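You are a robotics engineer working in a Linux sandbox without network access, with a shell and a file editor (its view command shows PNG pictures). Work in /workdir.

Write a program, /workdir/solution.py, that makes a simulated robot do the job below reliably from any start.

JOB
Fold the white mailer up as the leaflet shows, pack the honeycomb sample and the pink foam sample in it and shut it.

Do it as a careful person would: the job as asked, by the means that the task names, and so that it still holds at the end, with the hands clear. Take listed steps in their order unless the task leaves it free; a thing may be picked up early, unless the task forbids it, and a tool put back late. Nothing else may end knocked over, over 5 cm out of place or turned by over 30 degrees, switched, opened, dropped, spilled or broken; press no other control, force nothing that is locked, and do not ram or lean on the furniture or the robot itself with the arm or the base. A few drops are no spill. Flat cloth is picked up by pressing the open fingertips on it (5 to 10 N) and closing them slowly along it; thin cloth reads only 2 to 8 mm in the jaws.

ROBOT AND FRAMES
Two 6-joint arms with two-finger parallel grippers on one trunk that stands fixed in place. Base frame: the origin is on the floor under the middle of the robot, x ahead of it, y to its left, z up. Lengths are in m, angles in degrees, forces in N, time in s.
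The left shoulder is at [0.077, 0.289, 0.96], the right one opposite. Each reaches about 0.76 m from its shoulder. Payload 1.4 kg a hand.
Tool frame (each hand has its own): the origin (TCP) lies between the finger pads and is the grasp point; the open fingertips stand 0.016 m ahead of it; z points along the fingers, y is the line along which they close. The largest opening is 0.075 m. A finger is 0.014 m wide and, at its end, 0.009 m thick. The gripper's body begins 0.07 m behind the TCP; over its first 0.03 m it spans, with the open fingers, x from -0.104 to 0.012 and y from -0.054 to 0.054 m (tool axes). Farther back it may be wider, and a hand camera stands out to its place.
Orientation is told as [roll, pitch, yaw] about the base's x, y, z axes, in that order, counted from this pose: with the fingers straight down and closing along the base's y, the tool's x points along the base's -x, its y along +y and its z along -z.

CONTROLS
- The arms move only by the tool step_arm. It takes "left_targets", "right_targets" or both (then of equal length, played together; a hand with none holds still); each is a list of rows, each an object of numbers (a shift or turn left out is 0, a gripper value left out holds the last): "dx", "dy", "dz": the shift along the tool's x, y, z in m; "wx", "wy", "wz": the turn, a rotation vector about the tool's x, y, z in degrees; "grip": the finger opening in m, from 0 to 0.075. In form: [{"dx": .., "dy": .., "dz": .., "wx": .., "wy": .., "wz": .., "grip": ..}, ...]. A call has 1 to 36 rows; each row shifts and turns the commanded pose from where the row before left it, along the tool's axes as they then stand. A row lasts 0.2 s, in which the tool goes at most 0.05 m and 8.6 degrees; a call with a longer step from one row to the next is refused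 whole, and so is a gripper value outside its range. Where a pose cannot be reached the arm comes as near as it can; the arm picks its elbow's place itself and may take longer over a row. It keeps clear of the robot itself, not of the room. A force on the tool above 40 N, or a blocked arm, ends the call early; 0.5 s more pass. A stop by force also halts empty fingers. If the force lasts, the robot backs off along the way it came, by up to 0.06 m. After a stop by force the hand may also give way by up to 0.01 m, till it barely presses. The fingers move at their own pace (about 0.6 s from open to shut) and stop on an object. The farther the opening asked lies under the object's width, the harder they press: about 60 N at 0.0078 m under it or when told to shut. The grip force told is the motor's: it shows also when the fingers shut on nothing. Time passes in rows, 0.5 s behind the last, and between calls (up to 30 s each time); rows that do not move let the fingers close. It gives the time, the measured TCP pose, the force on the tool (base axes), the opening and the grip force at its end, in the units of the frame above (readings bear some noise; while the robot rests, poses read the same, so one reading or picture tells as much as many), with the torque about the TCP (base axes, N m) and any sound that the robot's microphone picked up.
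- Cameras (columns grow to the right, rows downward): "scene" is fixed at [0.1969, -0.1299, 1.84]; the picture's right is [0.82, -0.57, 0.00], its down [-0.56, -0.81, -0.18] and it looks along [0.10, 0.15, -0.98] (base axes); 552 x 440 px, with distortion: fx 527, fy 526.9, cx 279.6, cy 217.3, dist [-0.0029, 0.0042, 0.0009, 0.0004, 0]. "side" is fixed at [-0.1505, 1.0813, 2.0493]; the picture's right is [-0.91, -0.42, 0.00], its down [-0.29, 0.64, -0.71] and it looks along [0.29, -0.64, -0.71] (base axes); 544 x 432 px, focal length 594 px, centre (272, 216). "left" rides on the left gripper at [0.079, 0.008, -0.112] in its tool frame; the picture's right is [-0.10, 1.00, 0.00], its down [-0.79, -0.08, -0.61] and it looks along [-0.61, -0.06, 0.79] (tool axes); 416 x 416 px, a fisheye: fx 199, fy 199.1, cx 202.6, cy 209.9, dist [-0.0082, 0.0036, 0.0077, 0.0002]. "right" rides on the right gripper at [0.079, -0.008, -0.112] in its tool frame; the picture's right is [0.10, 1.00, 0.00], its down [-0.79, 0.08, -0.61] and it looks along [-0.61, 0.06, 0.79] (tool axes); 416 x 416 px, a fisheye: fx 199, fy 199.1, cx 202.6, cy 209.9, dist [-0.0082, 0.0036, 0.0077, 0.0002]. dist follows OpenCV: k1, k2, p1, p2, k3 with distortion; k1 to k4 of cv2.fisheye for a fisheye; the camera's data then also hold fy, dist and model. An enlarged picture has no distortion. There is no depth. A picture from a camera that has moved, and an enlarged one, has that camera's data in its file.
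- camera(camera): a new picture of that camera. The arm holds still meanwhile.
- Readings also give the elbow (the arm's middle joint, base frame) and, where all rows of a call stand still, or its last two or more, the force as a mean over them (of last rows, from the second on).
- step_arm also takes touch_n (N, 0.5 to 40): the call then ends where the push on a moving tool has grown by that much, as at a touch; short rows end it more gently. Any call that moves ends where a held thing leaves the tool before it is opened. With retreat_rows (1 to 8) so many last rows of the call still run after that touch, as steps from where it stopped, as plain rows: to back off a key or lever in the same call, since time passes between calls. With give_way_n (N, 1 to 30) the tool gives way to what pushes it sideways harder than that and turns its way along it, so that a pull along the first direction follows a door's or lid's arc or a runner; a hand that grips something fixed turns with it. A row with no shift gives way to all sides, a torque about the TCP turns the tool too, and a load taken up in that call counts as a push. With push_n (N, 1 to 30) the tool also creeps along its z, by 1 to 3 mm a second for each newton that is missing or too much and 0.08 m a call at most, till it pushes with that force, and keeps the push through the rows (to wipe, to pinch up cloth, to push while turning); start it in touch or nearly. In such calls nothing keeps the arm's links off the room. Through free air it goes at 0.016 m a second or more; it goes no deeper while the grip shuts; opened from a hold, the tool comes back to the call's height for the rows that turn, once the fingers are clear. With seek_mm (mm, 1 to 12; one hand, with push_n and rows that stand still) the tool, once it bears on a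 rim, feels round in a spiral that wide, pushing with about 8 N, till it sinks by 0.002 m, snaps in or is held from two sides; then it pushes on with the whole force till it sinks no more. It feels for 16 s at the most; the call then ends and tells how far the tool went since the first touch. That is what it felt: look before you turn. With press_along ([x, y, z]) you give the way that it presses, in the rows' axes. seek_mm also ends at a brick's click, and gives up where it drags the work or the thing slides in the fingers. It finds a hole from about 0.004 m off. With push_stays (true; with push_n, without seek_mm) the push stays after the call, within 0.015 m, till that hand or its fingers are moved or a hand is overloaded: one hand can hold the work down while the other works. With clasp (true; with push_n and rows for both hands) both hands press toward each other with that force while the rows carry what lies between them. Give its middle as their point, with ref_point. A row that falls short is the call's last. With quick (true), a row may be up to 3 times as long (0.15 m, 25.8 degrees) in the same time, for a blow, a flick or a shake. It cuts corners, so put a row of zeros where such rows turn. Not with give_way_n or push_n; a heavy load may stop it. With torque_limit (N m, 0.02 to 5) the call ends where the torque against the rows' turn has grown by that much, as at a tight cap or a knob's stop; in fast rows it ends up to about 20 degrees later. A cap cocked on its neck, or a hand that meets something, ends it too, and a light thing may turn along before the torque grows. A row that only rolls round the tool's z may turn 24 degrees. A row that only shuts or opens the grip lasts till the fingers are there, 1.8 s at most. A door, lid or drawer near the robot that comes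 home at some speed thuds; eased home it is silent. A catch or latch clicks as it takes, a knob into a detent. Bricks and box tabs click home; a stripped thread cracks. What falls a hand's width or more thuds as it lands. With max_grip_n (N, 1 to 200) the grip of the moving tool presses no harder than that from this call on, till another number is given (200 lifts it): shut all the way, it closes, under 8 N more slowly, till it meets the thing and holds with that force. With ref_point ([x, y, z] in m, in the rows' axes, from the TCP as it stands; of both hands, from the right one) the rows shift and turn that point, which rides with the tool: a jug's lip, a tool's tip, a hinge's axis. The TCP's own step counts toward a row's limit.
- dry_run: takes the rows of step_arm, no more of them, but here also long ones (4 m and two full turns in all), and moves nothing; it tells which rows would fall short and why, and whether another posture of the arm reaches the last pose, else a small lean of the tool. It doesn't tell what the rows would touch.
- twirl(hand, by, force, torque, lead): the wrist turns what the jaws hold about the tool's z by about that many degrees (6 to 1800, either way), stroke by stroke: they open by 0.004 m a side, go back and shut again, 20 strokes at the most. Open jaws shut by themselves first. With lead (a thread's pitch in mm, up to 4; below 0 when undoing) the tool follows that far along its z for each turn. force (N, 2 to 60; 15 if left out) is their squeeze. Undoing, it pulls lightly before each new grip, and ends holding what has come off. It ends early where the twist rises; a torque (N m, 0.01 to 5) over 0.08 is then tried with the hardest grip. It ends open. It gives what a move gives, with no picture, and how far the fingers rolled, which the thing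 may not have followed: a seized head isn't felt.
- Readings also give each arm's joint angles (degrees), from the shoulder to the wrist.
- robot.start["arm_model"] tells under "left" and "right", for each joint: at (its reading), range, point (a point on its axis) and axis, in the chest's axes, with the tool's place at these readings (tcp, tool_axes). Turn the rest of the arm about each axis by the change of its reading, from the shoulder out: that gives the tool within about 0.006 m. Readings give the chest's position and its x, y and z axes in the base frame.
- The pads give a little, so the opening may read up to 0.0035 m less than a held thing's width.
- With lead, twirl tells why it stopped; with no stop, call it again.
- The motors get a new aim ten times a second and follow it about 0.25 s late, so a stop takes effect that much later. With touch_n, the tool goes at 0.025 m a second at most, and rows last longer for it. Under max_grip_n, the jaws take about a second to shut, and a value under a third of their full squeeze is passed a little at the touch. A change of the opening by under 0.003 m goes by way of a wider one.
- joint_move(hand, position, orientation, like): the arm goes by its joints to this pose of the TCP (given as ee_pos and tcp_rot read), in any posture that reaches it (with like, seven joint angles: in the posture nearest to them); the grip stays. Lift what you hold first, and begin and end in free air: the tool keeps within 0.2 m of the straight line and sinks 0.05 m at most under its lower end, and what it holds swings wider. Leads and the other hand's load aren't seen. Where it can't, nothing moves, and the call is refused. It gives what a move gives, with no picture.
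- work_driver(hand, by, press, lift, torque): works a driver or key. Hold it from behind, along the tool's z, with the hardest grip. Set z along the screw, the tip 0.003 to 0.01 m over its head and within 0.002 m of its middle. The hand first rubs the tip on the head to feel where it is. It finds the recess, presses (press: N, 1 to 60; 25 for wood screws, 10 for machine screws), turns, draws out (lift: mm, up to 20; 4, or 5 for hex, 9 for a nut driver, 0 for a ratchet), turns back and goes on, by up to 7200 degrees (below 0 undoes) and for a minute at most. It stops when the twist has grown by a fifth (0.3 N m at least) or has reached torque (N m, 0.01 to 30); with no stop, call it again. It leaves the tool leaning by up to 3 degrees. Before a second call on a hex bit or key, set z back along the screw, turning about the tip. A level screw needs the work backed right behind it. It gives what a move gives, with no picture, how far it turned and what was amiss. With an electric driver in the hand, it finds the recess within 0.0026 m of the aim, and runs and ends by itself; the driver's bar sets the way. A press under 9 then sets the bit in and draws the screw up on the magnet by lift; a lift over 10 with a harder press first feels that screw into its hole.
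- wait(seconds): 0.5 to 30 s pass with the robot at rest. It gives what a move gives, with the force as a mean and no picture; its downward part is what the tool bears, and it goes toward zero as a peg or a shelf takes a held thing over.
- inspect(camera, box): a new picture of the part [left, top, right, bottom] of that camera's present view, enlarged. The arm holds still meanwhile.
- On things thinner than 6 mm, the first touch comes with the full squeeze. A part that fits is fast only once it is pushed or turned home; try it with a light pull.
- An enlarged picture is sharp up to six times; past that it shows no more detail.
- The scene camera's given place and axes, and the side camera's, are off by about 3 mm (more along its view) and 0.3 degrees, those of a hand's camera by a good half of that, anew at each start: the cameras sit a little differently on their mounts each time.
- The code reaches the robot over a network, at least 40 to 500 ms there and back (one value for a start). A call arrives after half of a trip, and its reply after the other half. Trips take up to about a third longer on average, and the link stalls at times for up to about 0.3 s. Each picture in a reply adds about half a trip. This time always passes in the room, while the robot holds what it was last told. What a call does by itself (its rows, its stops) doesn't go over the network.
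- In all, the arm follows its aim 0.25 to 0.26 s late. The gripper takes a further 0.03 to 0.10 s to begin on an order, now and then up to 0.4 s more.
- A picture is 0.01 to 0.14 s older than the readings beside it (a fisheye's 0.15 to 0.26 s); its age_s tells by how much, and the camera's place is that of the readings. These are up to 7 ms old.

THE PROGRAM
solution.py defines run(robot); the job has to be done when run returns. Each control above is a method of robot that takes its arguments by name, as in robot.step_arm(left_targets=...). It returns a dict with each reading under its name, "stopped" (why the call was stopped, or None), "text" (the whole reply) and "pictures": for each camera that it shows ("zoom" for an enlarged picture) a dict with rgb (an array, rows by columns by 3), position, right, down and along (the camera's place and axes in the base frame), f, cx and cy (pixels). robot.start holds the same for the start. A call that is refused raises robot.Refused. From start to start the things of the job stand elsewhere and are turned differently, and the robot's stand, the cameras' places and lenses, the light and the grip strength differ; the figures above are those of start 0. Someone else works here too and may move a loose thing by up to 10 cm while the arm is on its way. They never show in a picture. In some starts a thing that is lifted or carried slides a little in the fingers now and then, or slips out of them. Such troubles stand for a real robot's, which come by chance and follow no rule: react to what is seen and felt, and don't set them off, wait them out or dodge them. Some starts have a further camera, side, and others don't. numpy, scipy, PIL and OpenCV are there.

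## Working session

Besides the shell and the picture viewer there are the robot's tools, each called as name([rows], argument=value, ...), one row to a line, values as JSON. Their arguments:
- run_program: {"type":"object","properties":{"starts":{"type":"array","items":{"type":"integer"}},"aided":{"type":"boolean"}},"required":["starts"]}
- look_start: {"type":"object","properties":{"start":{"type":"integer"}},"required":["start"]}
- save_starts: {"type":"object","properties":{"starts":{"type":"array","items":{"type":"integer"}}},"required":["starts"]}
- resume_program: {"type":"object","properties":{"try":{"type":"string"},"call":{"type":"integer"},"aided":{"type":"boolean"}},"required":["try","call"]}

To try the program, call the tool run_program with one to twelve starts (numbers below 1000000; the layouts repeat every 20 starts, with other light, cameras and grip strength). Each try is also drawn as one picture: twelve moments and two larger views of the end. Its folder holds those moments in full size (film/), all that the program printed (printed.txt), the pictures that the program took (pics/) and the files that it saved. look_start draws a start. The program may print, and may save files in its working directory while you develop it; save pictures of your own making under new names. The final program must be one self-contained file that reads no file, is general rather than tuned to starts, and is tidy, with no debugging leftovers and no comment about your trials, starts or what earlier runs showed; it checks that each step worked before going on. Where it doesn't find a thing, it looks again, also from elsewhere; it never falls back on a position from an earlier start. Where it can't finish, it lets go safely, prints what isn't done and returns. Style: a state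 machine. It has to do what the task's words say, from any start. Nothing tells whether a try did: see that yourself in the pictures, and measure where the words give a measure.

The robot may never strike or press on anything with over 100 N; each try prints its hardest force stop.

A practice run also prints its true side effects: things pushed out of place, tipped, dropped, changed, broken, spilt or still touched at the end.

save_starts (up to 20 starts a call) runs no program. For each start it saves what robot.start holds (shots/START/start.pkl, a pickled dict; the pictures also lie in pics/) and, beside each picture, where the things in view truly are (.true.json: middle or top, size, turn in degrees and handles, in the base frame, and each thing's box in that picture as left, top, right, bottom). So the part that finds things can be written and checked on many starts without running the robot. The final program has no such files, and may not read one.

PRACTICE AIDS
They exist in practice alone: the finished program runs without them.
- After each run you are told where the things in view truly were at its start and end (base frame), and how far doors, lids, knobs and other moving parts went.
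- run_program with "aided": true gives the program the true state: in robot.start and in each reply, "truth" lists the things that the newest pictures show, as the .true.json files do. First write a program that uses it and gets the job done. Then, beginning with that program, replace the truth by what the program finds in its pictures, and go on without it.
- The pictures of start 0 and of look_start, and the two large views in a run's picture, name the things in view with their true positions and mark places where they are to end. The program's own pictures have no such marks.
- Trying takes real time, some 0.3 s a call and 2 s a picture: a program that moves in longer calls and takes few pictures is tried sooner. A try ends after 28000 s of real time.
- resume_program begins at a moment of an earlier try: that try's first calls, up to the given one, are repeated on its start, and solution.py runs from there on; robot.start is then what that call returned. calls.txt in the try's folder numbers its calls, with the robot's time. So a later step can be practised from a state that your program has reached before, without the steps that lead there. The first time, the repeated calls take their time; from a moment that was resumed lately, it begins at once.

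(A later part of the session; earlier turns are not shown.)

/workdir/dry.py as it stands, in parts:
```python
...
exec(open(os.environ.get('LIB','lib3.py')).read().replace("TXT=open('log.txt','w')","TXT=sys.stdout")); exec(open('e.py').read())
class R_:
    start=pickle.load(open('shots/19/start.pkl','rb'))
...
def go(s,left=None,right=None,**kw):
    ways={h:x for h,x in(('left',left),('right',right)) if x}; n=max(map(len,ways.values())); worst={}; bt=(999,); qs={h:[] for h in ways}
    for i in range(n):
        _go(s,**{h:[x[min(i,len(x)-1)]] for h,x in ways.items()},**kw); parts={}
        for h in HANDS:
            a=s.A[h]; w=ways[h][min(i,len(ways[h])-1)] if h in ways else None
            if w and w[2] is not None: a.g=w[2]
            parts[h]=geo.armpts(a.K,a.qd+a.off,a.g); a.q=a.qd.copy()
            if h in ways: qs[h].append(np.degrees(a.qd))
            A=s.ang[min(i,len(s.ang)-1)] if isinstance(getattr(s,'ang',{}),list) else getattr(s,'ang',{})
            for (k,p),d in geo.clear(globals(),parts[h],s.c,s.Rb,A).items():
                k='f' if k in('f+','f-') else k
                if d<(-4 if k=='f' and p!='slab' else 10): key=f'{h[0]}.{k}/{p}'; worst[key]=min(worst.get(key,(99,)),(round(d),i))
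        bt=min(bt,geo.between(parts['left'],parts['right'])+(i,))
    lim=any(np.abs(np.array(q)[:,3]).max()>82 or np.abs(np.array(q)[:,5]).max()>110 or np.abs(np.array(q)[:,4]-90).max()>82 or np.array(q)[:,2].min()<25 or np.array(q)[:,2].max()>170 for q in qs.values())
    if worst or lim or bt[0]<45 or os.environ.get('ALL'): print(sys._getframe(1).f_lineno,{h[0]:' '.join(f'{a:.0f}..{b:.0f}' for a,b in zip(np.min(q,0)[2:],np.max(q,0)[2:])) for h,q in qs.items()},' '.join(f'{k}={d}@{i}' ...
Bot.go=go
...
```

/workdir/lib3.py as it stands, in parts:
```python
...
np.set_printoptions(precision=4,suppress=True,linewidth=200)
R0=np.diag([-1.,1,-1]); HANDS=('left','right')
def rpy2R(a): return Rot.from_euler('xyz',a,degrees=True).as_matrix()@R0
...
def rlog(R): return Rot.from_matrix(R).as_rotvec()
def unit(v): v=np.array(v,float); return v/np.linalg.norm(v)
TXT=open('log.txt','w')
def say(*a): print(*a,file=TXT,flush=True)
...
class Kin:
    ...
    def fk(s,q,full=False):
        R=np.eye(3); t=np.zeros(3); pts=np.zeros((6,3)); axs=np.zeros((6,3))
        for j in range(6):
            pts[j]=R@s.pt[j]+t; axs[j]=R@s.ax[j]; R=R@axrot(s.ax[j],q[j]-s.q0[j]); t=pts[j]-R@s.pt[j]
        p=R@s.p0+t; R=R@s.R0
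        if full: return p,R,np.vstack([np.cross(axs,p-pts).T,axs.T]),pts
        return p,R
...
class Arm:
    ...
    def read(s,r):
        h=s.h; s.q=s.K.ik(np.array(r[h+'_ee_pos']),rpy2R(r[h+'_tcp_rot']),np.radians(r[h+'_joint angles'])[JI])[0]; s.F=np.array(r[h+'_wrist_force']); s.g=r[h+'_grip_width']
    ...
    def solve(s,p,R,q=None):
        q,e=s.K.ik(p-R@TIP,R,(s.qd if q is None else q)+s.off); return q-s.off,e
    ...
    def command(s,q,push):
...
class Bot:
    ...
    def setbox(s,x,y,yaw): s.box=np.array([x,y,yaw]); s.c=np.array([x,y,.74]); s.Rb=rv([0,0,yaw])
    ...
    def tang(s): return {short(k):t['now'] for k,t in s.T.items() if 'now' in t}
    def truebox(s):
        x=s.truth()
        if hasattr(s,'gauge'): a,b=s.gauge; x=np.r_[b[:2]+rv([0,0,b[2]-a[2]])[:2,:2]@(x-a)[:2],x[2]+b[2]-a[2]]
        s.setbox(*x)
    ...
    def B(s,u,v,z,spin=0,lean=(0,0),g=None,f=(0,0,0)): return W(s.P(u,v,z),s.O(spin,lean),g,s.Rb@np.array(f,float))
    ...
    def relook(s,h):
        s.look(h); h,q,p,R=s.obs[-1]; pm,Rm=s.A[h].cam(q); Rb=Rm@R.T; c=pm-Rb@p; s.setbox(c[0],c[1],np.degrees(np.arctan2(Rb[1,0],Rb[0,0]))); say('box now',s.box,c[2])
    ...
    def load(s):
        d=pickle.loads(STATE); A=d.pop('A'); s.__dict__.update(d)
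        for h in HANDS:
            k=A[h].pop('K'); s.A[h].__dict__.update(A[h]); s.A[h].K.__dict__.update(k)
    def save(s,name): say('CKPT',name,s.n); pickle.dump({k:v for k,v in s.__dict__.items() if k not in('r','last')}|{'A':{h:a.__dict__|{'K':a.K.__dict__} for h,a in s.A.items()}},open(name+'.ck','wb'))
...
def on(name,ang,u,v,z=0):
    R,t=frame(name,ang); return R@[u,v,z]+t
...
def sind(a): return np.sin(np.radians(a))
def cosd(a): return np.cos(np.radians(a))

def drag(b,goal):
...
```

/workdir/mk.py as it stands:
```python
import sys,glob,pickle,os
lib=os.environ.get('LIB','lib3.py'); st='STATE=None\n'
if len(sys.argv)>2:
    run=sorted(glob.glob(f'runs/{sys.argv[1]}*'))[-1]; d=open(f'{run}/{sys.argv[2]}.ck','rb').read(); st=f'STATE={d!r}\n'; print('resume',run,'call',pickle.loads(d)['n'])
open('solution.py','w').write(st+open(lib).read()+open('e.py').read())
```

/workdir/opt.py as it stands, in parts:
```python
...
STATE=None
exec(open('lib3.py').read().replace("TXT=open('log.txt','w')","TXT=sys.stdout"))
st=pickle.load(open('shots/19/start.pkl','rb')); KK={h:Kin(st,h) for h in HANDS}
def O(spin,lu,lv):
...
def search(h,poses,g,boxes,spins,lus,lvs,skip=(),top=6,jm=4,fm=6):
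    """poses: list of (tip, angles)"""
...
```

```bash
cd /workdir
cat > e.py <<'E'
def run(robot):
    b=Bot(robot); B=b.B; X=b.X; b.relook('left'); st=lambda t:b.st(t,'left'); u=-40; live=b.last['time']>0
    H=lambda z,f=0,n=0:B(40,20,z,0,(-38,0),0,(0,-n*.6,-f))
    b.go(right=[H(60),H(10)],v=.03,w=8); b.go(right=[H(5,18)],v=.008); b.st('hold','right')
    for spin,N,off in((-90,6,5),(-90,10,5),(0,6,7),(0,10,7)):
        def at(th,n,gap=0,dz=0): return B(u,-51.5-(59+gap)*cosd(th)-off,59*sind(th),spin,(0,0),0,(0,n*cosd(th),-n*sind(th)+dz))
        say(spin,N); b.ang={}; b.go(left=[B(u,-125,40,spin,g=0)],w=8); b.go(left=[B(u,-122,8,spin),at(0,0,6,-2.5)],v=.008); st('down')
        b.go(left=[at(0,3.5,0,-2.5)],v=.003); st('slide'); ok=True
        for th in(0,2,4,6,8,10,12,14,17,20,25,30,40,50):
            n=np.interp(th,[0,6,20,50],[3.5,N,N,3]); b.go(left=[at(th,n,0,np.interp(th,[0,8,25,50],[0,2,2,0]))],right=[H(5,18,n)]); st(th)
            if live and th>4 and b.tang()['front']<1.5: ok=False; break
        b.go(left=[at(th,0,5),at(th,0,25)],right=[H(5,18)]); st('off')
        if ok and live: break
        b.truebox()
    b.go(right=[H(8),H(60),B(150,0,120,0,(-20,0))],left=[B(u,-140,100,spin),B(-150,0,120)],v=.03,w=8)
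    if live: drag(b,np.array([.32,.2,-90]))
    else: b.setbox(.32,.2,-90)
    b.go(left=[B(-100,60,120,0,(10,0))],right=[B(150,0,120,0,(-20,0))],v=.04,w=8,hold=5); b.relook('left'); b.save('b')
    H=lambda z,f=0,n=0:B(30,10,z,60,(-38,10),0,(0,n*.6,-f))
    b.go(right=[H(60),H(10)],v=.03,w=8); b.go(right=[H(5,18)],v=.008); b.st('hold','right')
    u=-30; spin=0
    def at(th,n,gap=0,dz=0):
        A={'back':th,'lid':min(th*.75,10),'tuck':min(th*.25,3)}; p=on('tuck',A,u,264.5+gap,-1.4); d=unit(p-[u,51.5,0]); return B(u,p[1]+6,p[2]-max(0,th-15)*.3,spin,(0,5),0,-n*d+[0,0,dz])
    b.go(left=[B(u,275,50,spin,(0,5))],w=8); b.go(left=[B(u,277,8,spin,(0,5)),at(0,0,6,-2.5)],v=.008); st('down')
    b.go(left=[at(0,3.5,0,-2.5)],v=.003); st('slide')
    for th in(0,1,2,4,6,8,10,13,16,20,25,30,40,50):
        b.go(left=[at(th,3.5,0,min(th*.2,1))],v=.006); st(th)
        if live and th>4 and b.tang()['back']<1: break
    b.go(left=[at(th,0,5),at(th,0,50)]); st('off')
E
python3 dry.py 020 base | grep -v '|' | cut -c1-220; python3 mk.py 020 base
```

```text
-90 6
7 {'l': '143..143 18..20 90..90 -54..-53'}  (44, 'body', 'cam', 0)
8 {'l': '142..142 18..18 90..90 -54..-54'}  (42, 'body', 'cam', 0)
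10 {'l': '142..142 18..18 90..90 -54..-54', 'r': '78..78 12..12 61..61 46..46'}  (42, 'body', 'cam', 0)
10 {'l': '142..142 19..19 90..90 -54..-54', 'r': '78..78 12..12 61..61 46..46'}  (42, 'body', 'cam', 0)
10 {'l': '142..142 19..19 90..90 -54..-54', 'r': '78..78 12..12 61..61 46..46'}  (42, 'body', 'cam', 0)
10 {'l': '142..142 20..20 90..90 -54..-54', 'r': '78..78 12..12 61..61 46..46'}  (42, 'body', 'cam', 0)
10 {'l': '141..141 20..20 90..90 -54..-54', 'r': '78..78 12..12 61..61 46..46'}  (42, 'body', 'cam', 0)
10 {'l': '141..141 21..21 90..90 -54..-54', 'r': '78..78 12..12 61..61 46..46'}  (42, 'body', 'cam', 0)
10 {'l': '141..141 21..21 90..90 -55..-55', 'r': '78..78 12..12 61..61 46..46'}  (42, 'body', 'cam', 0)
10 {'l': '141..141 22..22 90..90 -55..-55', 'r': '78..78 12..12 61..61 46..46'}  (42, 'body', 'cam', 0)
10 {'l': '141..141 23..23 90..90 -55..-55', 'r': '78..78 12..12 61..61 46..46'}  (42, 'body', 'cam', 0)
10 {'l': '140..140 24..24 90..90 -55..-55', 'r': '78..78 12..12 61..61 46..46'}  (41, 'body', 'cam', 0)
10 {'l': '140..140 25..25 90..90 -55..-55', 'r': '78..78 12..12 61..61 46..46'}  (41, 'body', 'cam', 0)
10 {'l': '139..139 27..27 90..90 -55..-55', 'r': '78..78 12..12 61..61 46..46'}  (42, 'body', 'cam', 0)
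10 {'l': '137..137 29..29 90..90 -56..-56', 'r': '78..78 12..12 61..61 46..46'}  (44, 'body', 'cam', 0)
-90 10
7 {'l': '143..143 18..20 90..90 -54..-53'}  (44, 'body', 'cam', 0)
8 {'l': '142..142 18..18 90..90 -54..-54'}  (42, 'body', 'cam', 0)
10 {'l': '142..142 18..18 90..90 -54..-54', 'r': '78..78 12..12 61..61 46..46'}  (42, 'body', 'cam', 0)
10 {'l': '142..142 19..19 90..90 -54..-54', 'r': '78..78 12..12 61..61 46..46'}  (42, 'body', 'cam', 0)
10 {'l': '142..142 19..19 90..90 -54..-54', 'r': '78..78 12..12 61..61 46..46'}  (42, 'body', 'cam', 0)
10 {'l': '142..142 20..20 90..90 -54..-54', 'r': '78..78 12..12 61..61 46..46'}  (42, 'body', 'cam', 0)
10 {'l': '141..141 20..20 90..90 -54..-54', 'r': '78..78 12..12 61..61 46..46'}  (42, 'body', 'cam', 0)
10 {'l': '141..141 21..21 90..90 -54..-54', 'r': '78..78 12..12 61..61 46..46'}  (42, 'body', 'cam', 0)
10 {'l': '141..141 21..21 90..90 -55..-55', 'r': '78..78 12..12 61..61 46..46'}  (42, 'body', 'cam', 0)
10 {'l': '141..141 22..22 90..90 -55..-55', 'r': '78..78 12..12 61..61 46..46'}  (42, 'body', 'cam', 0)
10 {'l': '141..141 23..23 90..90 -55..-55', 'r': '78..78 12..12 61..61 46..46'}  (42, 'body', 'cam', 0)
10 {'l': '140..140 24..24 90..90 -55..-55', 'r': '78..78 12..12 61..61 46..46'}  (41, 'body', 'cam', 0)
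10 {'l': '140..140 25..25 90..90 -55..-55', 'r': '78..78 12..12 61..61 46..46'}  (41, 'body', 'cam', 0)
10 {'l': '139..139 27..27 90..90 -55..-55', 'r': '78..78 12..12 61..61 46..46'}  (42, 'body', 'cam', 0)
10 {'l': '137..137 29..29 90..90 -56..-56', 'r': '78..78 12..12 61..61 46..46'}  (44, 'body', 'cam', 0)
0 6
7 {'l': '138..139 19..21 90..90 23..23'} l.cam/slab=2@1 
8 {'l': '138..138 20..20 90..90 22..22'} l.cam/slab=4@0 (59, 'body', 'body', 0)
10 {'l': '138..138 20..20 90..90 22..22', 'r': '78..78 12..12 61..61 46..46'} l.cam/slab=4@0 (59, 'body', 'body', 0)
10 {'l': '138..138 20..20 90..90 22..22', 'r': '78..78 12..12 61..61 46..46'} l.cam/slab=6@0 (59, 'body', 'body', 0)
10 {'l': '137..137 21..21 90..90 22..22', 'r': '78..78 12..12 61..61 46..46'} l.cam/slab=7@0 (59, 'body', 'body', 0)
10 {'l': '137..137 21..21 90..90 22..22', 'r': '78..78 12..12 61..61 46..46'} l.cam/slab=8@0 (59, 'body', 'body', 0)
10 {'l': '137..137 22..22 90..90 22..22', 'r': '78..78 12..12 61..61 46..46'} l.cam/slab=10@0 (58, 'body', 'body', 0)
0 10
7 {'l': '138..139 19..21 90..90 23..23'} l.cam/slab=2@1 
8 {'l': '138..138 20..20 90..90 22..22'} l.cam/slab=4@0 (59, 'body', 'body', 0)
10 {'l': '138..138 20..20 90..90 22..22', 'r': '78..78 12..12 61..61 46..46'} l.cam/slab=4@0 (59, 'body', 'body', 0)
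10 {'l': '138..138 20..20 90..90 22..22', 'r': '78..78 12..12 61..61 46..46'} l.cam/slab=6@0 (59, 'body', 'body', 0)
10 {'l': '137..137 21..21 90..90 22..22', 'r': '78..78 12..12 61..61 46..46'} l.cam/slab=7@0 (59, 'body', 'body', 0)
10 {'l': '137..137 21..21 90..90 22..22', 'r': '78..78 12..12 61..61 46..46'} l.cam/slab=8@0 (59, 'body', 'body', 0)
10 {'l': '137..137 22..22 90..90 22..22', 'r': '78..78 12..12 61..61 46..46'} l.cam/slab=10@0 (58, 'body', 'body', 0)
   ! ik short left 28.2 [ 7. 70. 35. 67. 91.  9.]
   ! ik short left 30.4 [ 7. 80. 24. 70. 91.  9.]
   ! ik short left 29.1 [ 7. 92.  1. 81. 91.  9.]
24 {'l': '1..24 70..81 91..91 9..9'}  (52, 'fore', 'wrist', 1)
   ! ik short left 23.6 [ 7. 81. 24. 69. 91.  9.]
25 {'l': '24..24 69..69 91..91 9..9'}  (57, 'fore', 'wrist', 0)
   ! ik short left 23.3 [ 7. 92.  1. 81. 91.  9.]
27 {'l': '1..1 81..81 91..91 9..9'}  (51, 'fore', 'wrist', 0)
   ! ik short left 24.0 [ 7. 80. 24. 70. 91.  9.]
27 {'l': '24..24 70..70 91..91 9..9'}  (58, 'fore', 'wrist', 0)
   ! ik short left 24.3 [ 7. 79. 24. 70. 91.  9.]
27 {'l': '24..24 70..70 91..91 9..9'}  (59, 'fore', 'wrist', 0)
   ! ik short left 24.6 [ 7. 78. 24. 72. 91.  9.]
27 {'l': '24..24 72..72 91..91 9..9'}  
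   ! ik short left 24.2 [ 7. 88.  1. 85. 91.  9.]
27 {'l': '1..1 85..85 91..91 9..9'}  (50, 'fore', 'wrist', 0)
   ! ik short left 23.9 [ 7. 76. 24. 74. 91.  9.]
27 {'l': '24..24 74..74 91..91 9..9'}  
   ! ik short left 23.0 [ 7. 74. 24. 75. 91.  9.]
27 {'l': '24..24 75..75 91..91 9..9'}  
   ! ik short left 17.8 [ 7. 84.  1. 88. 91.  9.]
27 {'l': '1..1 88..88 91..91 9..9'}  (56, 'fore', 'wrist', 0)
   ! ik short left 14.6 [ 7. 82.  1. 88. 91.  9.]
27 {'l': '1..1 88..88 91..91 9..9'}  (57, 'fore', 'wrist', 0)
   ! ik short left 16.2 [ 7. 70. 24. 79. 91.  9.]
27 {'l': '24..24 79..79 91..91 9..9'}  
   ! ik short left 26.5 [ 7. 68. 24. 82. 91.  9.]
27 {'l': '24..24 82..82 91..91 9..9'}  
   ! ik short left 4.8 [ 7. 77.  2. 88. 91. 10.]
27 {'l': '2..2 88..88 91..91 10..10'}  
   ! ik short left 372.1 [  8. 118.   1.  88.  91.  10.]
27 {'l': '1..1 88..88 91..91 10..10'} l.f/table=-184@0 l.body/table=-152@0 l.cam/table=-73@0 l.cam/back=10@0 l.wrist/table=-92@0 l.wrist/lid=-1@0 l.wrist/tuck=-1@0 l.fore/table=-6@0 (38, 'fore', 'body', 0)
   ! ik short left 381.7 [  8. 118.   1.  88.  91.  10.]
27 {'l': '1..1 88..88 91..91 10..10'} l.f/table=-184@0 l.body/table=-153@0 l.cam/table=-73@0 l.cam/back=10@0 l.wrist/table=-92@0 l.wrist/lid=-1@0 l.wrist/tuck=-1@0 l.fore/table=-6@0 (36, 'fore', 'body', 0)
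   ! ik short left 386.3 [  8. 118.   1.  88.  91.  10.]
   ! ik short left 428.5 [  8. 118.   1.  88.  91.  10.]
29 {'l': '1..1 88..88 91..91 10..10'} l.f/table=-184@0 l.body/table=-152@0 l.cam/table=-73@0 l.cam/back=10@0 l.wrist/table=-92@0 l.wrist/lid=-1@0 l.wrist/tuck=-1@0 l.fore/table=-6@0 (37, 'fore', 'body', 0)
resume runs/020_start19 call 36
```

```bash
cd /workdir; python3 - <<'E'
s=open('e.py').read()
s=s[:s.index("    u=-30; spin=0")]
s=s.replace("B(40,20,z,0,(-38,0)","B(55,20,z,0,(-42,0)").replace("u=-40;","u=-50;").replace("H=lambda z,f=0,n=0:B(30,10,z,60,(-38,10),0,(0,n*.6,-f))","H=lambda z,f=0,n=0:B(20,-20,z,90,(-25,30),0,(0,0,-f))")
s+='''    def at(th,n,gap=0,dz=0):
        A={'back':th,'lid':min(th*.75,8),'tuck':min(th*.1,1)}; p=on('tuck',A,-82.8-gap-4.5,228,-1.4); return B(*p,0,(0,np.interp(th,[0,40],[20,0])),0,(n,0,dz))
    b.go(left=[B(-95,228,50,0,(0,20))],w=8); b.go(left=[B(-95,228,8,0,(0,20)),at(0,0,6,-2.5)],v=.008); st('down')
    b.go(left=[at(0,3.5,0,-2.5)],v=.003); st('slide')
    for th in(0,1,2,4,6,8,10,13,16,20,25,30,40,50,60):
        b.go(left=[at(th,4,0,min(th*.2,1))],v=.006); st(th)
        if live and th>4 and b.tang()['back']<1: break
    b.go(left=[at(th,0,5),at(th,0,50)]); st('off')
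'''
open('e.py','w').write(s)
t=open('dry.py').read().replace("bt[0]<45","bt[0]<35"); open('dry.py','w').write(t)
E
python3 dry.py 020 base | grep -v '|' | cut -c1-160 | awk '!s[$1]++' | head -20; python3 mk.py 020 base
```

```text
-90 6
0 6
7 {'l': '139..140 19..21 90..90 20..21'} l.cam/slab=2@1 
8 {'l': '139..139 19..19 90..90 20..20'} l.cam/slab=4@0 
10 {'l': '139..139 19..19 90..90 20..20', 'r': '85..85 5..5 58..58 45..45'} l.cam/slab=4@0 
resume runs/020_start19 call 36
```

resume_program(try="020_start19", call=36, aided=true)

```text
start 19: the program crashed; ended at 72 s after 3 calls; force stops 0; side effects: none; picture: runs/022_start19/film.png
truly, at the start (base frame, m): white mailer middle [0.319, 0.122, 0.741], turned -91.0 degrees; honeycomb sample middle [0.42, -0.144, 0.749], turned 72.0 degrees; white mailer inside top [0.323, 0.122, 0.743], turned -91.0 degrees; pink foam sample middle [0.605, -0.082, 0.748], turned 38.0 degrees; white mailer front wall middle [0.238, 0.123, 0.741], turned to -0.0 degrees (shut 90.0, open 0.0); white mailer back wall middle [0.4, 0.121, 0.741], turned to -0.0 degrees (shut 90.0, open 0.0); white mailer left outer wall middle [0.32, 0.25, 0.741], turned to -0.0 degrees (shut 90.0, open 0.0); white mailer left front ear middle [0.241, 0.24, 0.741], turned to -0.0 degrees (shut 90.0, open 0.0); white mailer right outer wall middle [0.318, -0.006, 0.741], turned to -0.0 degrees (shut 90.0, open 0.0); white mailer left back ear middle [0.4, 0.238, 0.741], turned to 0.0 degrees (shut 90.0, open 0.0); white mailer right front ear middle [0.238, 0.005, 0.741], turned to -0.0 degrees (shut 90.0, open 0.0); white mailer left wall top middle [0.321, 0.283, 0.741], turned to -0.0 degrees (shut 90.0, open 0.0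); white mailer right back ear middle [0.397, 0.004, 0.741], turned to 0.0 degrees (shut 90.0, open 0.0); white mailer right wall top middle [0.317, -0.039, 0.741], turned to -0.0 degrees (shut 90.0, open 0.0); white mailer lid middle [0.48, 0.12, 0.741], turned to -0.0 degrees (shut 90.0, open 0.0); white mailer left inner wall middle [0.321, 0.315, 0.741], turned to -0.0 degrees (shut 90.0, open 0.0)
truly, at the end (base frame, m): white mailer middle [0.382, 0.173, 0.742], turned -90.0 degrees; honeycomb sample middle [0.42, -0.144, 0.749], turned 72.0 degrees; white mailer inside top [0.386, 0.173, 0.743], turned -90.0 degrees; pink foam sample middle [0.605, -0.082, 0.748], turned 38.0 degrees; white mailer left wall top middle [0.381, 0.334, 0.742], turned to 0.7 degrees (shut 90.0, open 0.0); white mailer left outer wall middle [0.381, 0.301, 0.742], turned to -0.0 degrees (shut 90.0, open 0.0); white mailer right wall top middle [0.382, 0.012, 0.742], turned to 0.6 degrees (shut 90.0, open 0.0); white mailer left inner wall middle [0.381, 0.366, 0.742], turned to -0.0 degrees (shut 90.0, open 0.0); white mailer right outer wall middle [0.382, 0.045, 0.741], turned to -0.0 degrees (shut 90.0, open 0.0); white mailer right inner wall middle [0.382, -0.02, 0.742], turned to -0.0 degrees (shut 90.0, open 0.0); white mailer left back ear middle [0.461, 0.29, 0.742], turned to 0.1 degrees (shut 90.0, open 0.0); white mailer left front ear middle [0.302, 0.29, 0.742], turned to 0.0 degrees (shut 90.0, open 0.0); white mailer right front ear middle [0.302, 0.055, 0.742], turned to 0.1 degrees (shut 90.0, open 0.0); white mailer right back ear middle [0.462, 0.056, 0.742], turned to 0.1 degrees (shut 90.0, open 0.0); white mailer left lid wing middle [0.542, 0.282, 0.742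], turned to 0.0 degrees (shut 90.0, open 0.0); white mailer right lid wing middle [0.543, 0.065, 0.742], turned to 0.0 degrees (shut 90.0, open 0.0)
truly, parts that move: white mailer front wall turns from 90 (shut) to 0 (open) degrees: -0 at the start, -0 to -0 on the way, -0 at the end; white mailer back wall turns from 90 (shut) to 0 (open) degrees: -0 at the start, -0 to -0 on the way, -0 at the end; white mailer left outer wall turns from 90 (shut) to 0 (open) degrees: -0 at the start, -0 to -0 on the way, -0 at the end; white mailer left front ear turns from 90 (shut) to 0 (open) degrees: -0 at the start, -0 to -0 on the way, 0 at the end; white mailer right outer wall turns from 90 (shut) to 0 (open) degrees: -0 at the start, -0 to -0 on the way, -0 at the end; white mailer left back ear turns from 90 (shut) to 0 (open) degrees: 0 at the start, 0 to 0.1 on the way, 0.1 at the end; white mailer right front ear turns from 90 (shut) to 0 (open) degrees: -0 at the start, -0 to 0.1 on the way, 0.1 at the end; white mailer left wall top turns from 90 (shut) to 0 (open) degrees: -0 at the start, -0 to 0.7 on the way, 0.7 at the end
Traceback (most recent call last):
  File "solution.py", line 310, in run
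    b=Bot(robot); B=b.B; X=b.X; b.relook('left'); st=lambda t:b.st(t,'left'); u=-50; live=b.last['time']>0
                                                                                          ~~~~~~^^^^^^^^
KeyError: 'time'
```

```bash
cd /workdir; cut -c1-130 runs/022*/log.txt
```

```text
look left 227 0.21 [-2.2 -1.4 -0.4]
box now [  0.3737   0.1694 -90.805 ] 0.7396023710910429
```

```bash
cd /workdir; sed -i "s/live=b.last\['time'\]>0/live=LIVE/" e.py; sed -i "s/^R0=np.diag/LIVE=True\nR0=np.diag/" lib3.py; sed -i "s/^class R_:/LIVE=False\nclass R_:/" dry.py; python3 mk.py 020 base
```

```text
resume runs/020_start19 call 36
```

resume_program(try="020_start19", call=36, aided=true)

```text
start 19: the program crashed; ended at 95 s after 17 calls; force stops 0; side effects: mailer is still touched; picture: runs/023_start19/film.png
truly, at the start (base frame, m): white mailer middle [0.319, 0.122, 0.741], turned -91.0 degrees; honeycomb sample middle [0.42, -0.144, 0.749], turned 72.0 degrees; white mailer inside top [0.323, 0.122, 0.743], turned -91.0 degrees; pink foam sample middle [0.605, -0.082, 0.748], turned 38.0 degrees; white mailer front wall middle [0.238, 0.123, 0.741], turned to -0.0 degrees (shut 90.0, open 0.0); white mailer back wall middle [0.4, 0.121, 0.741], turned to -0.0 degrees (shut 90.0, open 0.0); white mailer left outer wall middle [0.32, 0.25, 0.741], turned to -0.0 degrees (shut 90.0, open 0.0); white mailer left front ear middle [0.241, 0.24, 0.741], turned to -0.0 degrees (shut 90.0, open 0.0); white mailer right outer wall middle [0.318, -0.006, 0.741], turned to -0.0 degrees (shut 90.0, open 0.0); white mailer left back ear middle [0.4, 0.238, 0.741], turned to 0.0 degrees (shut 90.0, open 0.0); white mailer right front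 ear middle [0.238, 0.005, 0.741], turned to -0.0 degrees (shut 90.0, open 0.0); white mailer left wall top middle [0.321, 0.283, 0.741], turned to -0.0 degrees (shut 90.0, open 0.0); white mailer right back ear middle [0.397, 0.004, 0.741], turned to 0.0 degrees (shut 90.0, open 0.0); white mailer right wall top middle [0.317, -0.039, 0.741], turned to -0.0 degrees (shut 90.0, open 0.0); white mailer lid middle [0.48, 0.12, 0.741], turned to -0.0 degrees (shut 90.0, open 0.0); white mailer left inner wall middle [0.321, 0.315, 0.741], turned to -0.0 degrees (shut 90.0, open 0.0)
truly, at the end (base frame, m): white mailer middle [0.385, 0.174, 0.741], turned -92.0 degrees; honeycomb sample middle [0.42, -0.144, 0.749], turned 72.0 degrees; white mailer inside top [0.389, 0.174, 0.743], turned -92.0 degrees; pink foam sample middle [0.605, -0.082, 0.748], turned 38.0 degrees; white mailer front wall middle [0.304, 0.177, 0.741], turned to 0.0 degrees (shut 90.0, open 0.0); white mailer right outer wall middle [0.381, 0.046, 0.742], turned to 0.0 degrees (shut 90.0, open 0.0); white mailer right back ear middle [0.461, 0.054, 0.742], turned to 0.1 degrees (shut 90.0, open 0.0); white mailer back wall middle [0.466, 0.171, 0.741], turned to 0.0 degrees (shut 90.0, open 0.0); white mailer left front ear middle [0.31, 0.294, 0.741], turned to 0.0 degrees (shut 90.0, open 0.0); white mailer right wall top middle [0.38, 0.013, 0.742], turned to 0.6 degrees (shut 90.0, open 0.0); white mailer right front ear middle [0.302, 0.059, 0.742], turned to 0.1 degrees (shut 90.0, open 0.0); white mailer right inner wall middle [0.379, -0.019, 0.742], turned to -0.0 degrees (shut 90.0, open 0.0); white mailer left outer wall middle [0.389, 0.302, 0.741], turned to 0.1 degrees (shut 90.0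, open 0.0); white mailer right lid wing middle [0.542, 0.06, 0.742], turned to 0.0 degrees (shut 90.0, open 0.0); white mailer left wall top middle [0.391, 0.335, 0.742], turned to 0.6 degrees (shut 90.0, open 0.0); white mailer lid middle [0.545, 0.169, 0.742], turned to -0.0 degrees (shut 90.0, open 0.0)
truly, parts that move: white mailer front wall turns from 90 (shut) to 0 (open) degrees: -0 at the start, -0 to 11 on the way, 0 at the end; white mailer back wall turns from 90 (shut) to 0 (open) degrees: -0 at the start, -0 to -0 on the way, 0 at the end; white mailer left outer wall turns from 90 (shut) to 0 (open) degrees: -0 at the start, -0 to 0.1 on the way, 0.1 at the end; white mailer left front ear turns from 90 (shut) to 0 (open) degrees: -0 at the start, -0 to -0 on the way, 0 at the end; white mailer right outer wall turns from 90 (shut) to 0 (open) degrees: -0 at the start, -0 to -0 on the way, 0 at the end; white mailer left back ear turns from 90 (shut) to 0 (open) degrees: 0 at the start, 0 to 0.1 on the way, 0.1 at the end; white mailer right front ear turns from 90 (shut) to 0 (open) degrees: -0 at the start, -0 to 0.1 on the way, 0.1 at the end; white mailer left wall top turns from 90 (shut) to 0 (open) degrees: -0 at the start, -0 to 0.7 on the way, 0.6 at the end
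Traceback (most recent call last):
  File "solution.py", line 319, in run
    n=np.interp(th,[0,6,20,50],[3.5,N,N,3]); b.go(left=[at(th,n,0,np.interp(th,[0,8,25,50],[0,2,2,0]))],right=[H(5,18,n)]); st(th)
                                             ~~~~^^^^^^^^^^^^^^^^^^^^^^^^^^^^^^^^^^^^^^^^^^^^^^^^^^^^^^^^^^^^^^^^^^^^^^^^^
  File "solution.py", line 184, in go
    s.send(poses,hold,**kw)
    ~~~~~~^^^^^^^^^^^^^^^^^
  File "solution.py", line 170, in send
    if r['stopped'] or 'out of reach' in r['text']: raise RuntimeError('stopped')
                                                    ^^^^^^^^^^^^^^^^^^^^^^^^^^^^^
RuntimeError: stopped
```

```bash
cd /workdir; cut -c1-130 runs/023*/log.txt
```

```text
look left 227 0.21 [-2.2 -1.4 -0.5]
box now [  0.3737   0.1694 -90.805 ] 0.7396025876657107
41 hold r[59.4 15.3 -1. ] F[-0.1 -0.2 16.7]  | box [1.2 0.7] 0.1 
-90 6
43 down l[ -52.8 -128.6   -0.3] F[ 0.3 -0.8  4.7]  | box [1.2 0.7] 0.1 
44 slide l[ -53.2 -126.8   -0. ] F[ 0.9 -5.1  7.7]  | box [1.2 0.7] 0.1 
45 0 l[ -51.9 -115.7    0.2] F[-0.2 -3.8  2.3]  | box [1.  1.4] -0.1 
46 2 l[ -51.7 -114.9    1.7] F[-0.2 -4.3  1.4]  | box [0.9 1.6] -0.3 
47 4 l[ -52.3 -114.     3.8] F[-0.4 -5.   0.7] front=3 | box [1.  1.7] -0.6 
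48 6 l[ -53.1 -112.5    6.6] F[-0.7 -5.5  0.1] front=6 | box [0.6 2.4] -0.8 
49 8 l[ -53.9 -111.2    8.6] F[-1.  -5.2 -0.7] front=7 | box [0.4 3. ] -1.2 
50 10 l[ -54.8 -110.2   10.2] F[-1.4 -4.8 -1.9] front=9 | box [0.2 3.5] -1.6 
51 12 l[ -55.3 -109.7   11.9] F[-1.6 -4.5 -2.4] front=10 | box [0.1 3.8] -1.7 
52 14 l[ -55.  -108.9   13.2] F[-1.7 -4.2 -3.1] front=11 | box [0.  4.1] -1.9 
   ! 53 ['stopped in row 3 (right hand): the arm was blocked (hand on something outside); the commanded pose is now the measured o
```

```bash
cd /workdir; tail -1 runs/023*/log.txt
```

```text
   ! 53 ['stopped in row 3 (right hand): the arm was blocked (hand on something outside); the commanded pose is now the measured one'] stopped in row 3 (right hand): the arm was blocked (hand on something outside); the commanded pose is now the measured one
```

```bash
cd /workdir; cat > t13.py <<'E'
import sys,glob,pickle
STATE=open('runs/020_start19/base.ck','rb').read()
exec(open('lib3.py').read().replace("TXT=open('log.txt','w')","TXT=sys.stdout"))
class R_: start=pickle.load(open('shots/19/start.pkl','rb'))
Bot.sync=lambda *a:None
b=Bot(R_()); a=b.A['right']
for w in(b.B(55,20,5,0,(-42,0),0,(0,-3.6,-18)),b.B(55,20,5,0,(-42,0),0,(0,0,-18)),b.B(20,-28,6,90,(-25,33),0,(0,0,-16)),b.B(45,25,6,0,(-38,0),0,(0,0,-14)),b.B(45,25,6,0,(-25,0),0,(0,0,-14))):
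    q,e=a.solve(w[0],w[1]); p0,Ra=a.K.fk(q); p,R=a.command(q,w[3]); print((p-p0)*1000,np.linalg.norm(p-p0),np.degrees(np.linalg.norm(rlog(Ra.T@R))),np.degrees(a.qc-q))
E
python3 t13.py
```

```text
[ -80.2499  -73.2974 -104.7793] 0.15096777932905311 24.6074306323077 [ 1.439   8.0231  5.1033 11.5766  7.1331 -2.6277]
[ -53.9103  -71.3759 -104.1368] 0.1372781881915816 21.773965509018836 [ 0.33    7.6107  4.4038  8.4736 10.     -2.6886]
[-49.5755 -76.0597 -81.5732] 0.12205323817861403 20.6509238080055 [ 0.33    4.9196  4.3487 11.2328 -4.6809  1.6863]
[-34.0585 -56.1012 -82.1566] 0.10515239422197915 16.930963069389684 [-0.33    6.2905  2.2656  7.4061  7.2589 -1.8036]
[-30.7378 -53.2051 -76.7266] 0.09829833465655183 15.319894241159 [ 0.33    6.3595  2.2306  5.2772  7.3068 -2.1549]
```

```bash
cd /workdir; python3 - <<'E'
s=open('e.py').read()
s=s.replace("H(5,18)],v=.008","H(5,15)],v=.008").replace(",right=[H(5,18,n)]","").replace(",right=[H(5,18)]","").replace("u=-50;","u=-25;").replace("B(55,20,z,0,(-42,0)","B(25,30,z,-20,(-42,-10)")
s=s.replace("((-90,6,5),(-90,10,5),(0,6,7),(0,10,7))","((-90,7,5),(-90,9,5))").replace("[0,8,25,50],[0,2,2,0]","[0,10,25,50],[0,3.5,3.5,1]")
open('e.py','w').write(s)
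E
sed -i 's/bt\[0\]<35/bt[0]<45/' dry.py; python3 dry.py 020 base | grep -v '|' | cut -c1-160 | awk '!s[$1]++' | head -20; python3 mk.py 020 base
```

```text
4 {'r': '62..62 23..23 51..51 64..64'} r.body/table=5@0 r.body/bearR=7@0 
-90 7
7 {'l': '139..139 29..29 90..90 -50..-50'} r.body/table=5@0 r.body/bearR=7@0 (41, 'body', 'cam', 0)
8 {'l': '140..140 19..19 90..90 -51..-51'} r.body/table=5@0 r.body/bearR=7@0 (34, 'body', 'cam', 0)
10 {'l': '140..140 19..19 90..90 -51..-51'} r.body/table=5@0 r.body/bearR=7@0 (34, 'body', 'cam', 0)
12 {'l': '134..136 31..32 90..90 -54..-52'} r.body/table=5@0 r.body/bearR=7@0 (17, 'body', 'cam', 0)
15 {'l': '100..135 45..56 90..90 -48..-1', 'r': '62..82 23..45 51..73 37..64'} r.body/table=8@0 r.body/bearR=10@0 
resume runs/020_start19 call 36
```

```bash
cd /workdir; sed -i 's/B(25,30,z,-20,(-42,-10)/B(30,36,z,0,(-42,0)/; s/u=-25;/u=-30;/; s/at(th,0,5),at(th,0,25)\]); st(.off.)$/at(th,0,5),at(th,0,25)]); st("off")/' e.py; python3 dry.py 020 base | grep -v '|' | cut -c1-160 | awk '!s[$1]++' | head -20; python3 mk.py 020 base
```

```text
-90 7
7 {'l': '141..142 18..20 90..90 -52..-52'}  (38, 'body', 'cam', 0)
8 {'l': '141..141 19..19 90..90 -52..-52'}  (35, 'body', 'cam', 0)
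10 {'l': '141..141 19..19 90..90 -52..-52'}  (35, 'body', 'cam', 0)
12 {'l': '134..137 31..32 90..90 -55..-53'}  (38, 'body', 'cam', 0)
resume runs/020_start19 call 36
```

resume_program(try="020_start19", call=36, aided=true)

```text
start 19: the program crashed; ended at 121 s after 38 calls; force stops 1, the hardest at 40 N; side effects: none; picture: runs/024_start19/film.png
truly, at the start (base frame, m): white mailer middle [0.319, 0.122, 0.741], turned -91.0 degrees; honeycomb sample middle [0.42, -0.144, 0.749], turned 72.0 degrees; white mailer inside top [0.323, 0.122, 0.743], turned -91.0 degrees; pink foam sample middle [0.605, -0.082, 0.748], turned 38.0 degrees; white mailer front wall middle [0.238, 0.123, 0.741], turned to -0.0 degrees (shut 90.0, open 0.0); white mailer back wall middle [0.4, 0.121, 0.741], turned to -0.0 degrees (shut 90.0, open 0.0); white mailer left outer wall middle [0.32, 0.25, 0.741], turned to -0.0 degrees (shut 90.0, open 0.0); white mailer left front ear middle [0.241, 0.24, 0.741], turned to -0.0 degrees (shut 90.0, open 0.0); white mailer right outer wall middle [0.318, -0.006, 0.741], turned to -0.0 degrees (shut 90.0, open 0.0); white mailer left back ear middle [0.4, 0.238, 0.741], turned to 0.0 degrees (shut 90.0, open 0.0); white mailer right front ear middle [0.238, 0.005, 0.741], turned to -0.0 degrees (shut 90.0, open 0.0); white mailer left wall top middle [0.321, 0.283, 0.741], turned to -0.0 degrees (shut 90.0, open 0.0); white mailer right back ear middle [0.397, 0.004, 0.741], turned to 0.0 degrees (shut 90.0, open 0.0); white mailer right wall top middle [0.317, -0.039, 0.741], turned to -0.0 degrees (shut 90.0, open 0.0); white mailer lid middle [0.48, 0.12, 0.741], turned to -0.0 degrees (shut 90.0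, open 0.0); white mailer left inner wall middle [0.321, 0.315, 0.741], turned to -0.0 degrees (shut 90.0, open 0.0)
truly, at the end (base frame, m): white mailer middle [0.394, 0.177, 0.742], turned -96.0 degrees; honeycomb sample middle [0.42, -0.144, 0.749], turned 72.0 degrees; white mailer inside top [0.398, 0.176, 0.743], turned -96.0 degrees; pink foam sample middle [0.605, -0.082, 0.748], turned 38.0 degrees; white mailer front wall middle [0.314, 0.185, 0.742], turned to 0.1 degrees (shut 90.0, open 0.0); white mailer back wall middle [0.475, 0.168, 0.741], turned to 0.0 degrees (shut 90.0, open 0.0); white mailer right back ear middle [0.461, 0.052, 0.742], turned to 0.2 degrees (shut 90.0, open 0.0); white mailer right outer wall middle [0.381, 0.049, 0.742], turned to 0.4 degrees (shut 90.0, open 0.0); white mailer left front ear middle [0.327, 0.301, 0.742], turned to 0.1 degrees (shut 90.0, open 0.0); white mailer right wall top middle [0.378, 0.017, 0.742], turned to 0.4 degrees (shut 90.0, open 0.0); white mailer lid middle [0.554, 0.16, 0.742], turned to 0.2 degrees (shut 90.0, open 0.0); white mailer right front ear middle [0.303, 0.068, 0.742], turned to 0.9 degrees (shut 90.0, open 0.0); white mailer right lid wing middle [0.543, 0.053, 0.742], turned to 0.0 degrees (shut 90.0, open 0.0); white mailer left outer wall middle [0.407, 0.304, 0.742], turned to 0.2 degrees (shut 90.0, open 0.0); white mailer right inner wall middle [0.375, -0.015, 0.742], turned to -0.1 degrees (shut 90.0, open 0.0); white mailer left back ear middle [0.485, 0.285, 0.742], turned to 0.1 degrees (shut 90.0, open 0.0)
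truly, parts that move: white mailer front wall turns from 90 (shut) to 0 (open) degrees: -0 at the start, -0 to 11.2 on the way, 0.1 at the end; white mailer back wall turns from 90 (shut) to 0 (open) degrees: -0 at the start, -0 to 5.4 on the way, 0 at the end; white mailer left outer wall turns from 90 (shut) to 0 (open) degrees: -0 at the start, -0 to 0.5 on the way, 0.2 at the end; white mailer left front ear turns from 90 (shut) to 0 (open) degrees: -0 at the start, -0 to 0.2 on the way, 0.1 at the end; white mailer right outer wall turns from 90 (shut) to 0 (open) degrees: -0 at the start, -0 to 0.9 on the way, 0.4 at the end; white mailer left back ear turns from 90 (shut) to 0 (open) degrees: 0 at the start, 0 to 0.1 on the way, 0.1 at the end; white mailer right front ear turns from 90 (shut) to 0 (open) degrees: -0 at the start, -0 to 0.9 on the way, 0.9 at the end; white mailer left wall top turns from 90 (shut) to 0 (open) degrees: -0 at the start, -0 to 0.7 on the way, 0.7 at the end
Traceback (most recent call last):
  File "solution.py", line 319, in run
    n=np.interp(th,[0,6,20,50],[3.5,N,N,3]); b.go(left=[at(th,n,0,np.interp(th,[0,10,25,50],[0,3.5,3.5,1]))]); st(th)
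                                             ~~~~^^^^^^^^^^^^^^^^^^^^^^^^^^^^^^^^^^^^^^^^^^^^^^^^^^^^^^^^^^^^
  File "solution.py", line 184, in go
    s.send(poses,hold,**kw)
    ~~~~~~^^^^^^^^^^^^^^^^^
  File "solution.py", line 170, in send
    if r['stopped'] or 'out of reach' in r['text']: raise RuntimeError('stopped')
                                                    ^^^^^^^^^^^^^^^^^^^^^^^^^^^^^
RuntimeError: stopped
```

```bash
cd /workdir; cut -c1-130 runs/024*/log.txt
```

```text
look left 227 0.21 [-2.2 -1.4 -0.4]
box now [  0.3737   0.1694 -90.805 ] 0.7396015283961221
41 hold r[33.4 31.1  0.3] F[-0.1 -0.3 13.9]  | box [1.2 0.7] 0.1 
-90 7
43 down l[ -34.2 -128.3   -0.2] F[-0.1 -0.5  3. ]  | box [1.2 0.8] 0.1 
44 slide l[ -34.9 -126.5    0.2] F[ 0.4 -4.9  6.2]  | box [1.2 0.8] 0.1 
45 0 l[ -32.7 -115.8    0. ] F[-0.1 -3.7  3.1]  | box [1.2 1.4] -0.1 
46 2 l[ -33.4 -113.8    3.2] F[-0.7 -4.6  0.9] front=2 | box [1.  1.8] -0.4 
47 4 l[ -33.9 -112.9    5. ] F[-0.9 -5.4 -0.1] front=4 | box [0.8 2.4] -0.7 
48 6 l[ -35.3 -111.1    6.5] F[-1.4 -6.1 -1.8] front=5 | box [0.4 3.5] -1.3 
49 8 l[ -35.8 -110.1    9.6] F[-1.6 -5.9 -2.2] front=7 | box [0.  3.8] -1.4 1
50 10 l[ -36.7 -109.2   11.6] F[-2.  -5.5 -4.1] front=8 | box [-0.   4.5] -1.7 1
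51 12 l[ -36.9 -108.7   12.9] F[-2.1 -5.3 -4.8] front=8 | box [-0.1  4.8] -2.0 1
52 14 l[ -37.3 -108.2   14.8] F[-2.2 -5.  -4.8] front=8 back=2 | box [0. 5.] -2.0 2
53 17 l[ -37.6 -107.6   16.8] F[-2.3 -4.7 -5.2] front=9 back=2 | box [-0.1  5.6] -2.2 2
54 20 l[ -38.1 -106.7   19.8] F[-2.4 -4.8 -4.3] front=10 back=3 | box [-0.4  5.8] -2.4 3
55 25 l[ -38.1 -106.5   23.6] F[-2.3 -4.  -4.1] front=10 back=4 | box [-0.6  6.2] -2.4 4
56 30 l[ -38.3 -105.4   27.5] F[-2.3 -3.4 -3.5] front=11 back=5 | box [-0.6  6.2] -2.4 5
57 40 l[-21.2 -76.3  43.9] F[ 0.4 -0.7  3.4]  | box [-0.6  5.9] -2.5 
58 off l[ -31.2 -115.7   38.5] F[-0.6  1.1 -0.5]  | box [-0.6  5.9] -2.5 
-90 9
60 down l[ -36.3 -125.8   -0.3] F[-0.9 -0.1  3.1]  | box [0. 0.] 0.0 
61 slide l[ -34.1 -117.2    0.1] F[-0.4 -3.5  4.3]  | box [-0.  0.] -0.0 
62 0 l[ -34.2 -117.1    0.2] F[-0.5 -3.5  1.8]  | box [-0.  0.] -0.0 
63 2 l[ -34.3 -116.1    2.4] F[-0.6 -5.2  1.1]  | box [-0.  0.] -0.0 
64 4 l[ -35.2 -113.7    4. ] F[-1.3 -6.4 -2.1] front=3 | box [-0.3  1. ] -0.6 
65 6 l[ -38.3 -108.7    7.5] F[-2.  -7.4 -0.6] front=6 | box [-0.8  4.2] -2.1 
66 8 l[ -39.1 -107.7    9.4] F[-2.2 -7.1 -1.3] front=7 | box [-1.3  5. ] -2.4 
67 10 l[ -39.9 -106.8   11.9] F[-2.6 -6.8 -2.8] front=8 | box [-1.4  5.5] -2.7 1
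68 12 l[ -40.1 -106.3   12.7] F[-2.8 -6.4 -3.4] front=8 | box [-1.6  6.1] -2.9 1
69 14 l[ -40.8 -105.2   15. ] F[-3.  -6.4 -3.3] front=9 back=2 | box [-1.6  6.6] -3.2 2
70 17 l[ -41.3 -104.4   17.4] F[-3.4 -5.9 -4.7] front=9 back=2 | box [-1.8  7.2] -3.4 2
71 20 l[ -41.2 -104.2   19.9] F[-3.3 -5.8 -4.2] front=10 back=3 | box [-1.8  7.2] -3.4 3
72 25 l[ -41.5 -103.9   24. ] F[-3.2 -4.9 -3.5] front=11 back=4 | box [-1.8  7.2] -3.4 4
73 30 l[ -41.4 -103.6   27.1] F[-3.2 -3.8 -3.5] front=11 back=5 | box [-1.8  7.3] -3.3 5
   ! 74 ['stopped in row 3 (right hand): the force on the tool passed its limit at 40 N (the readings are from after the stop); th
```

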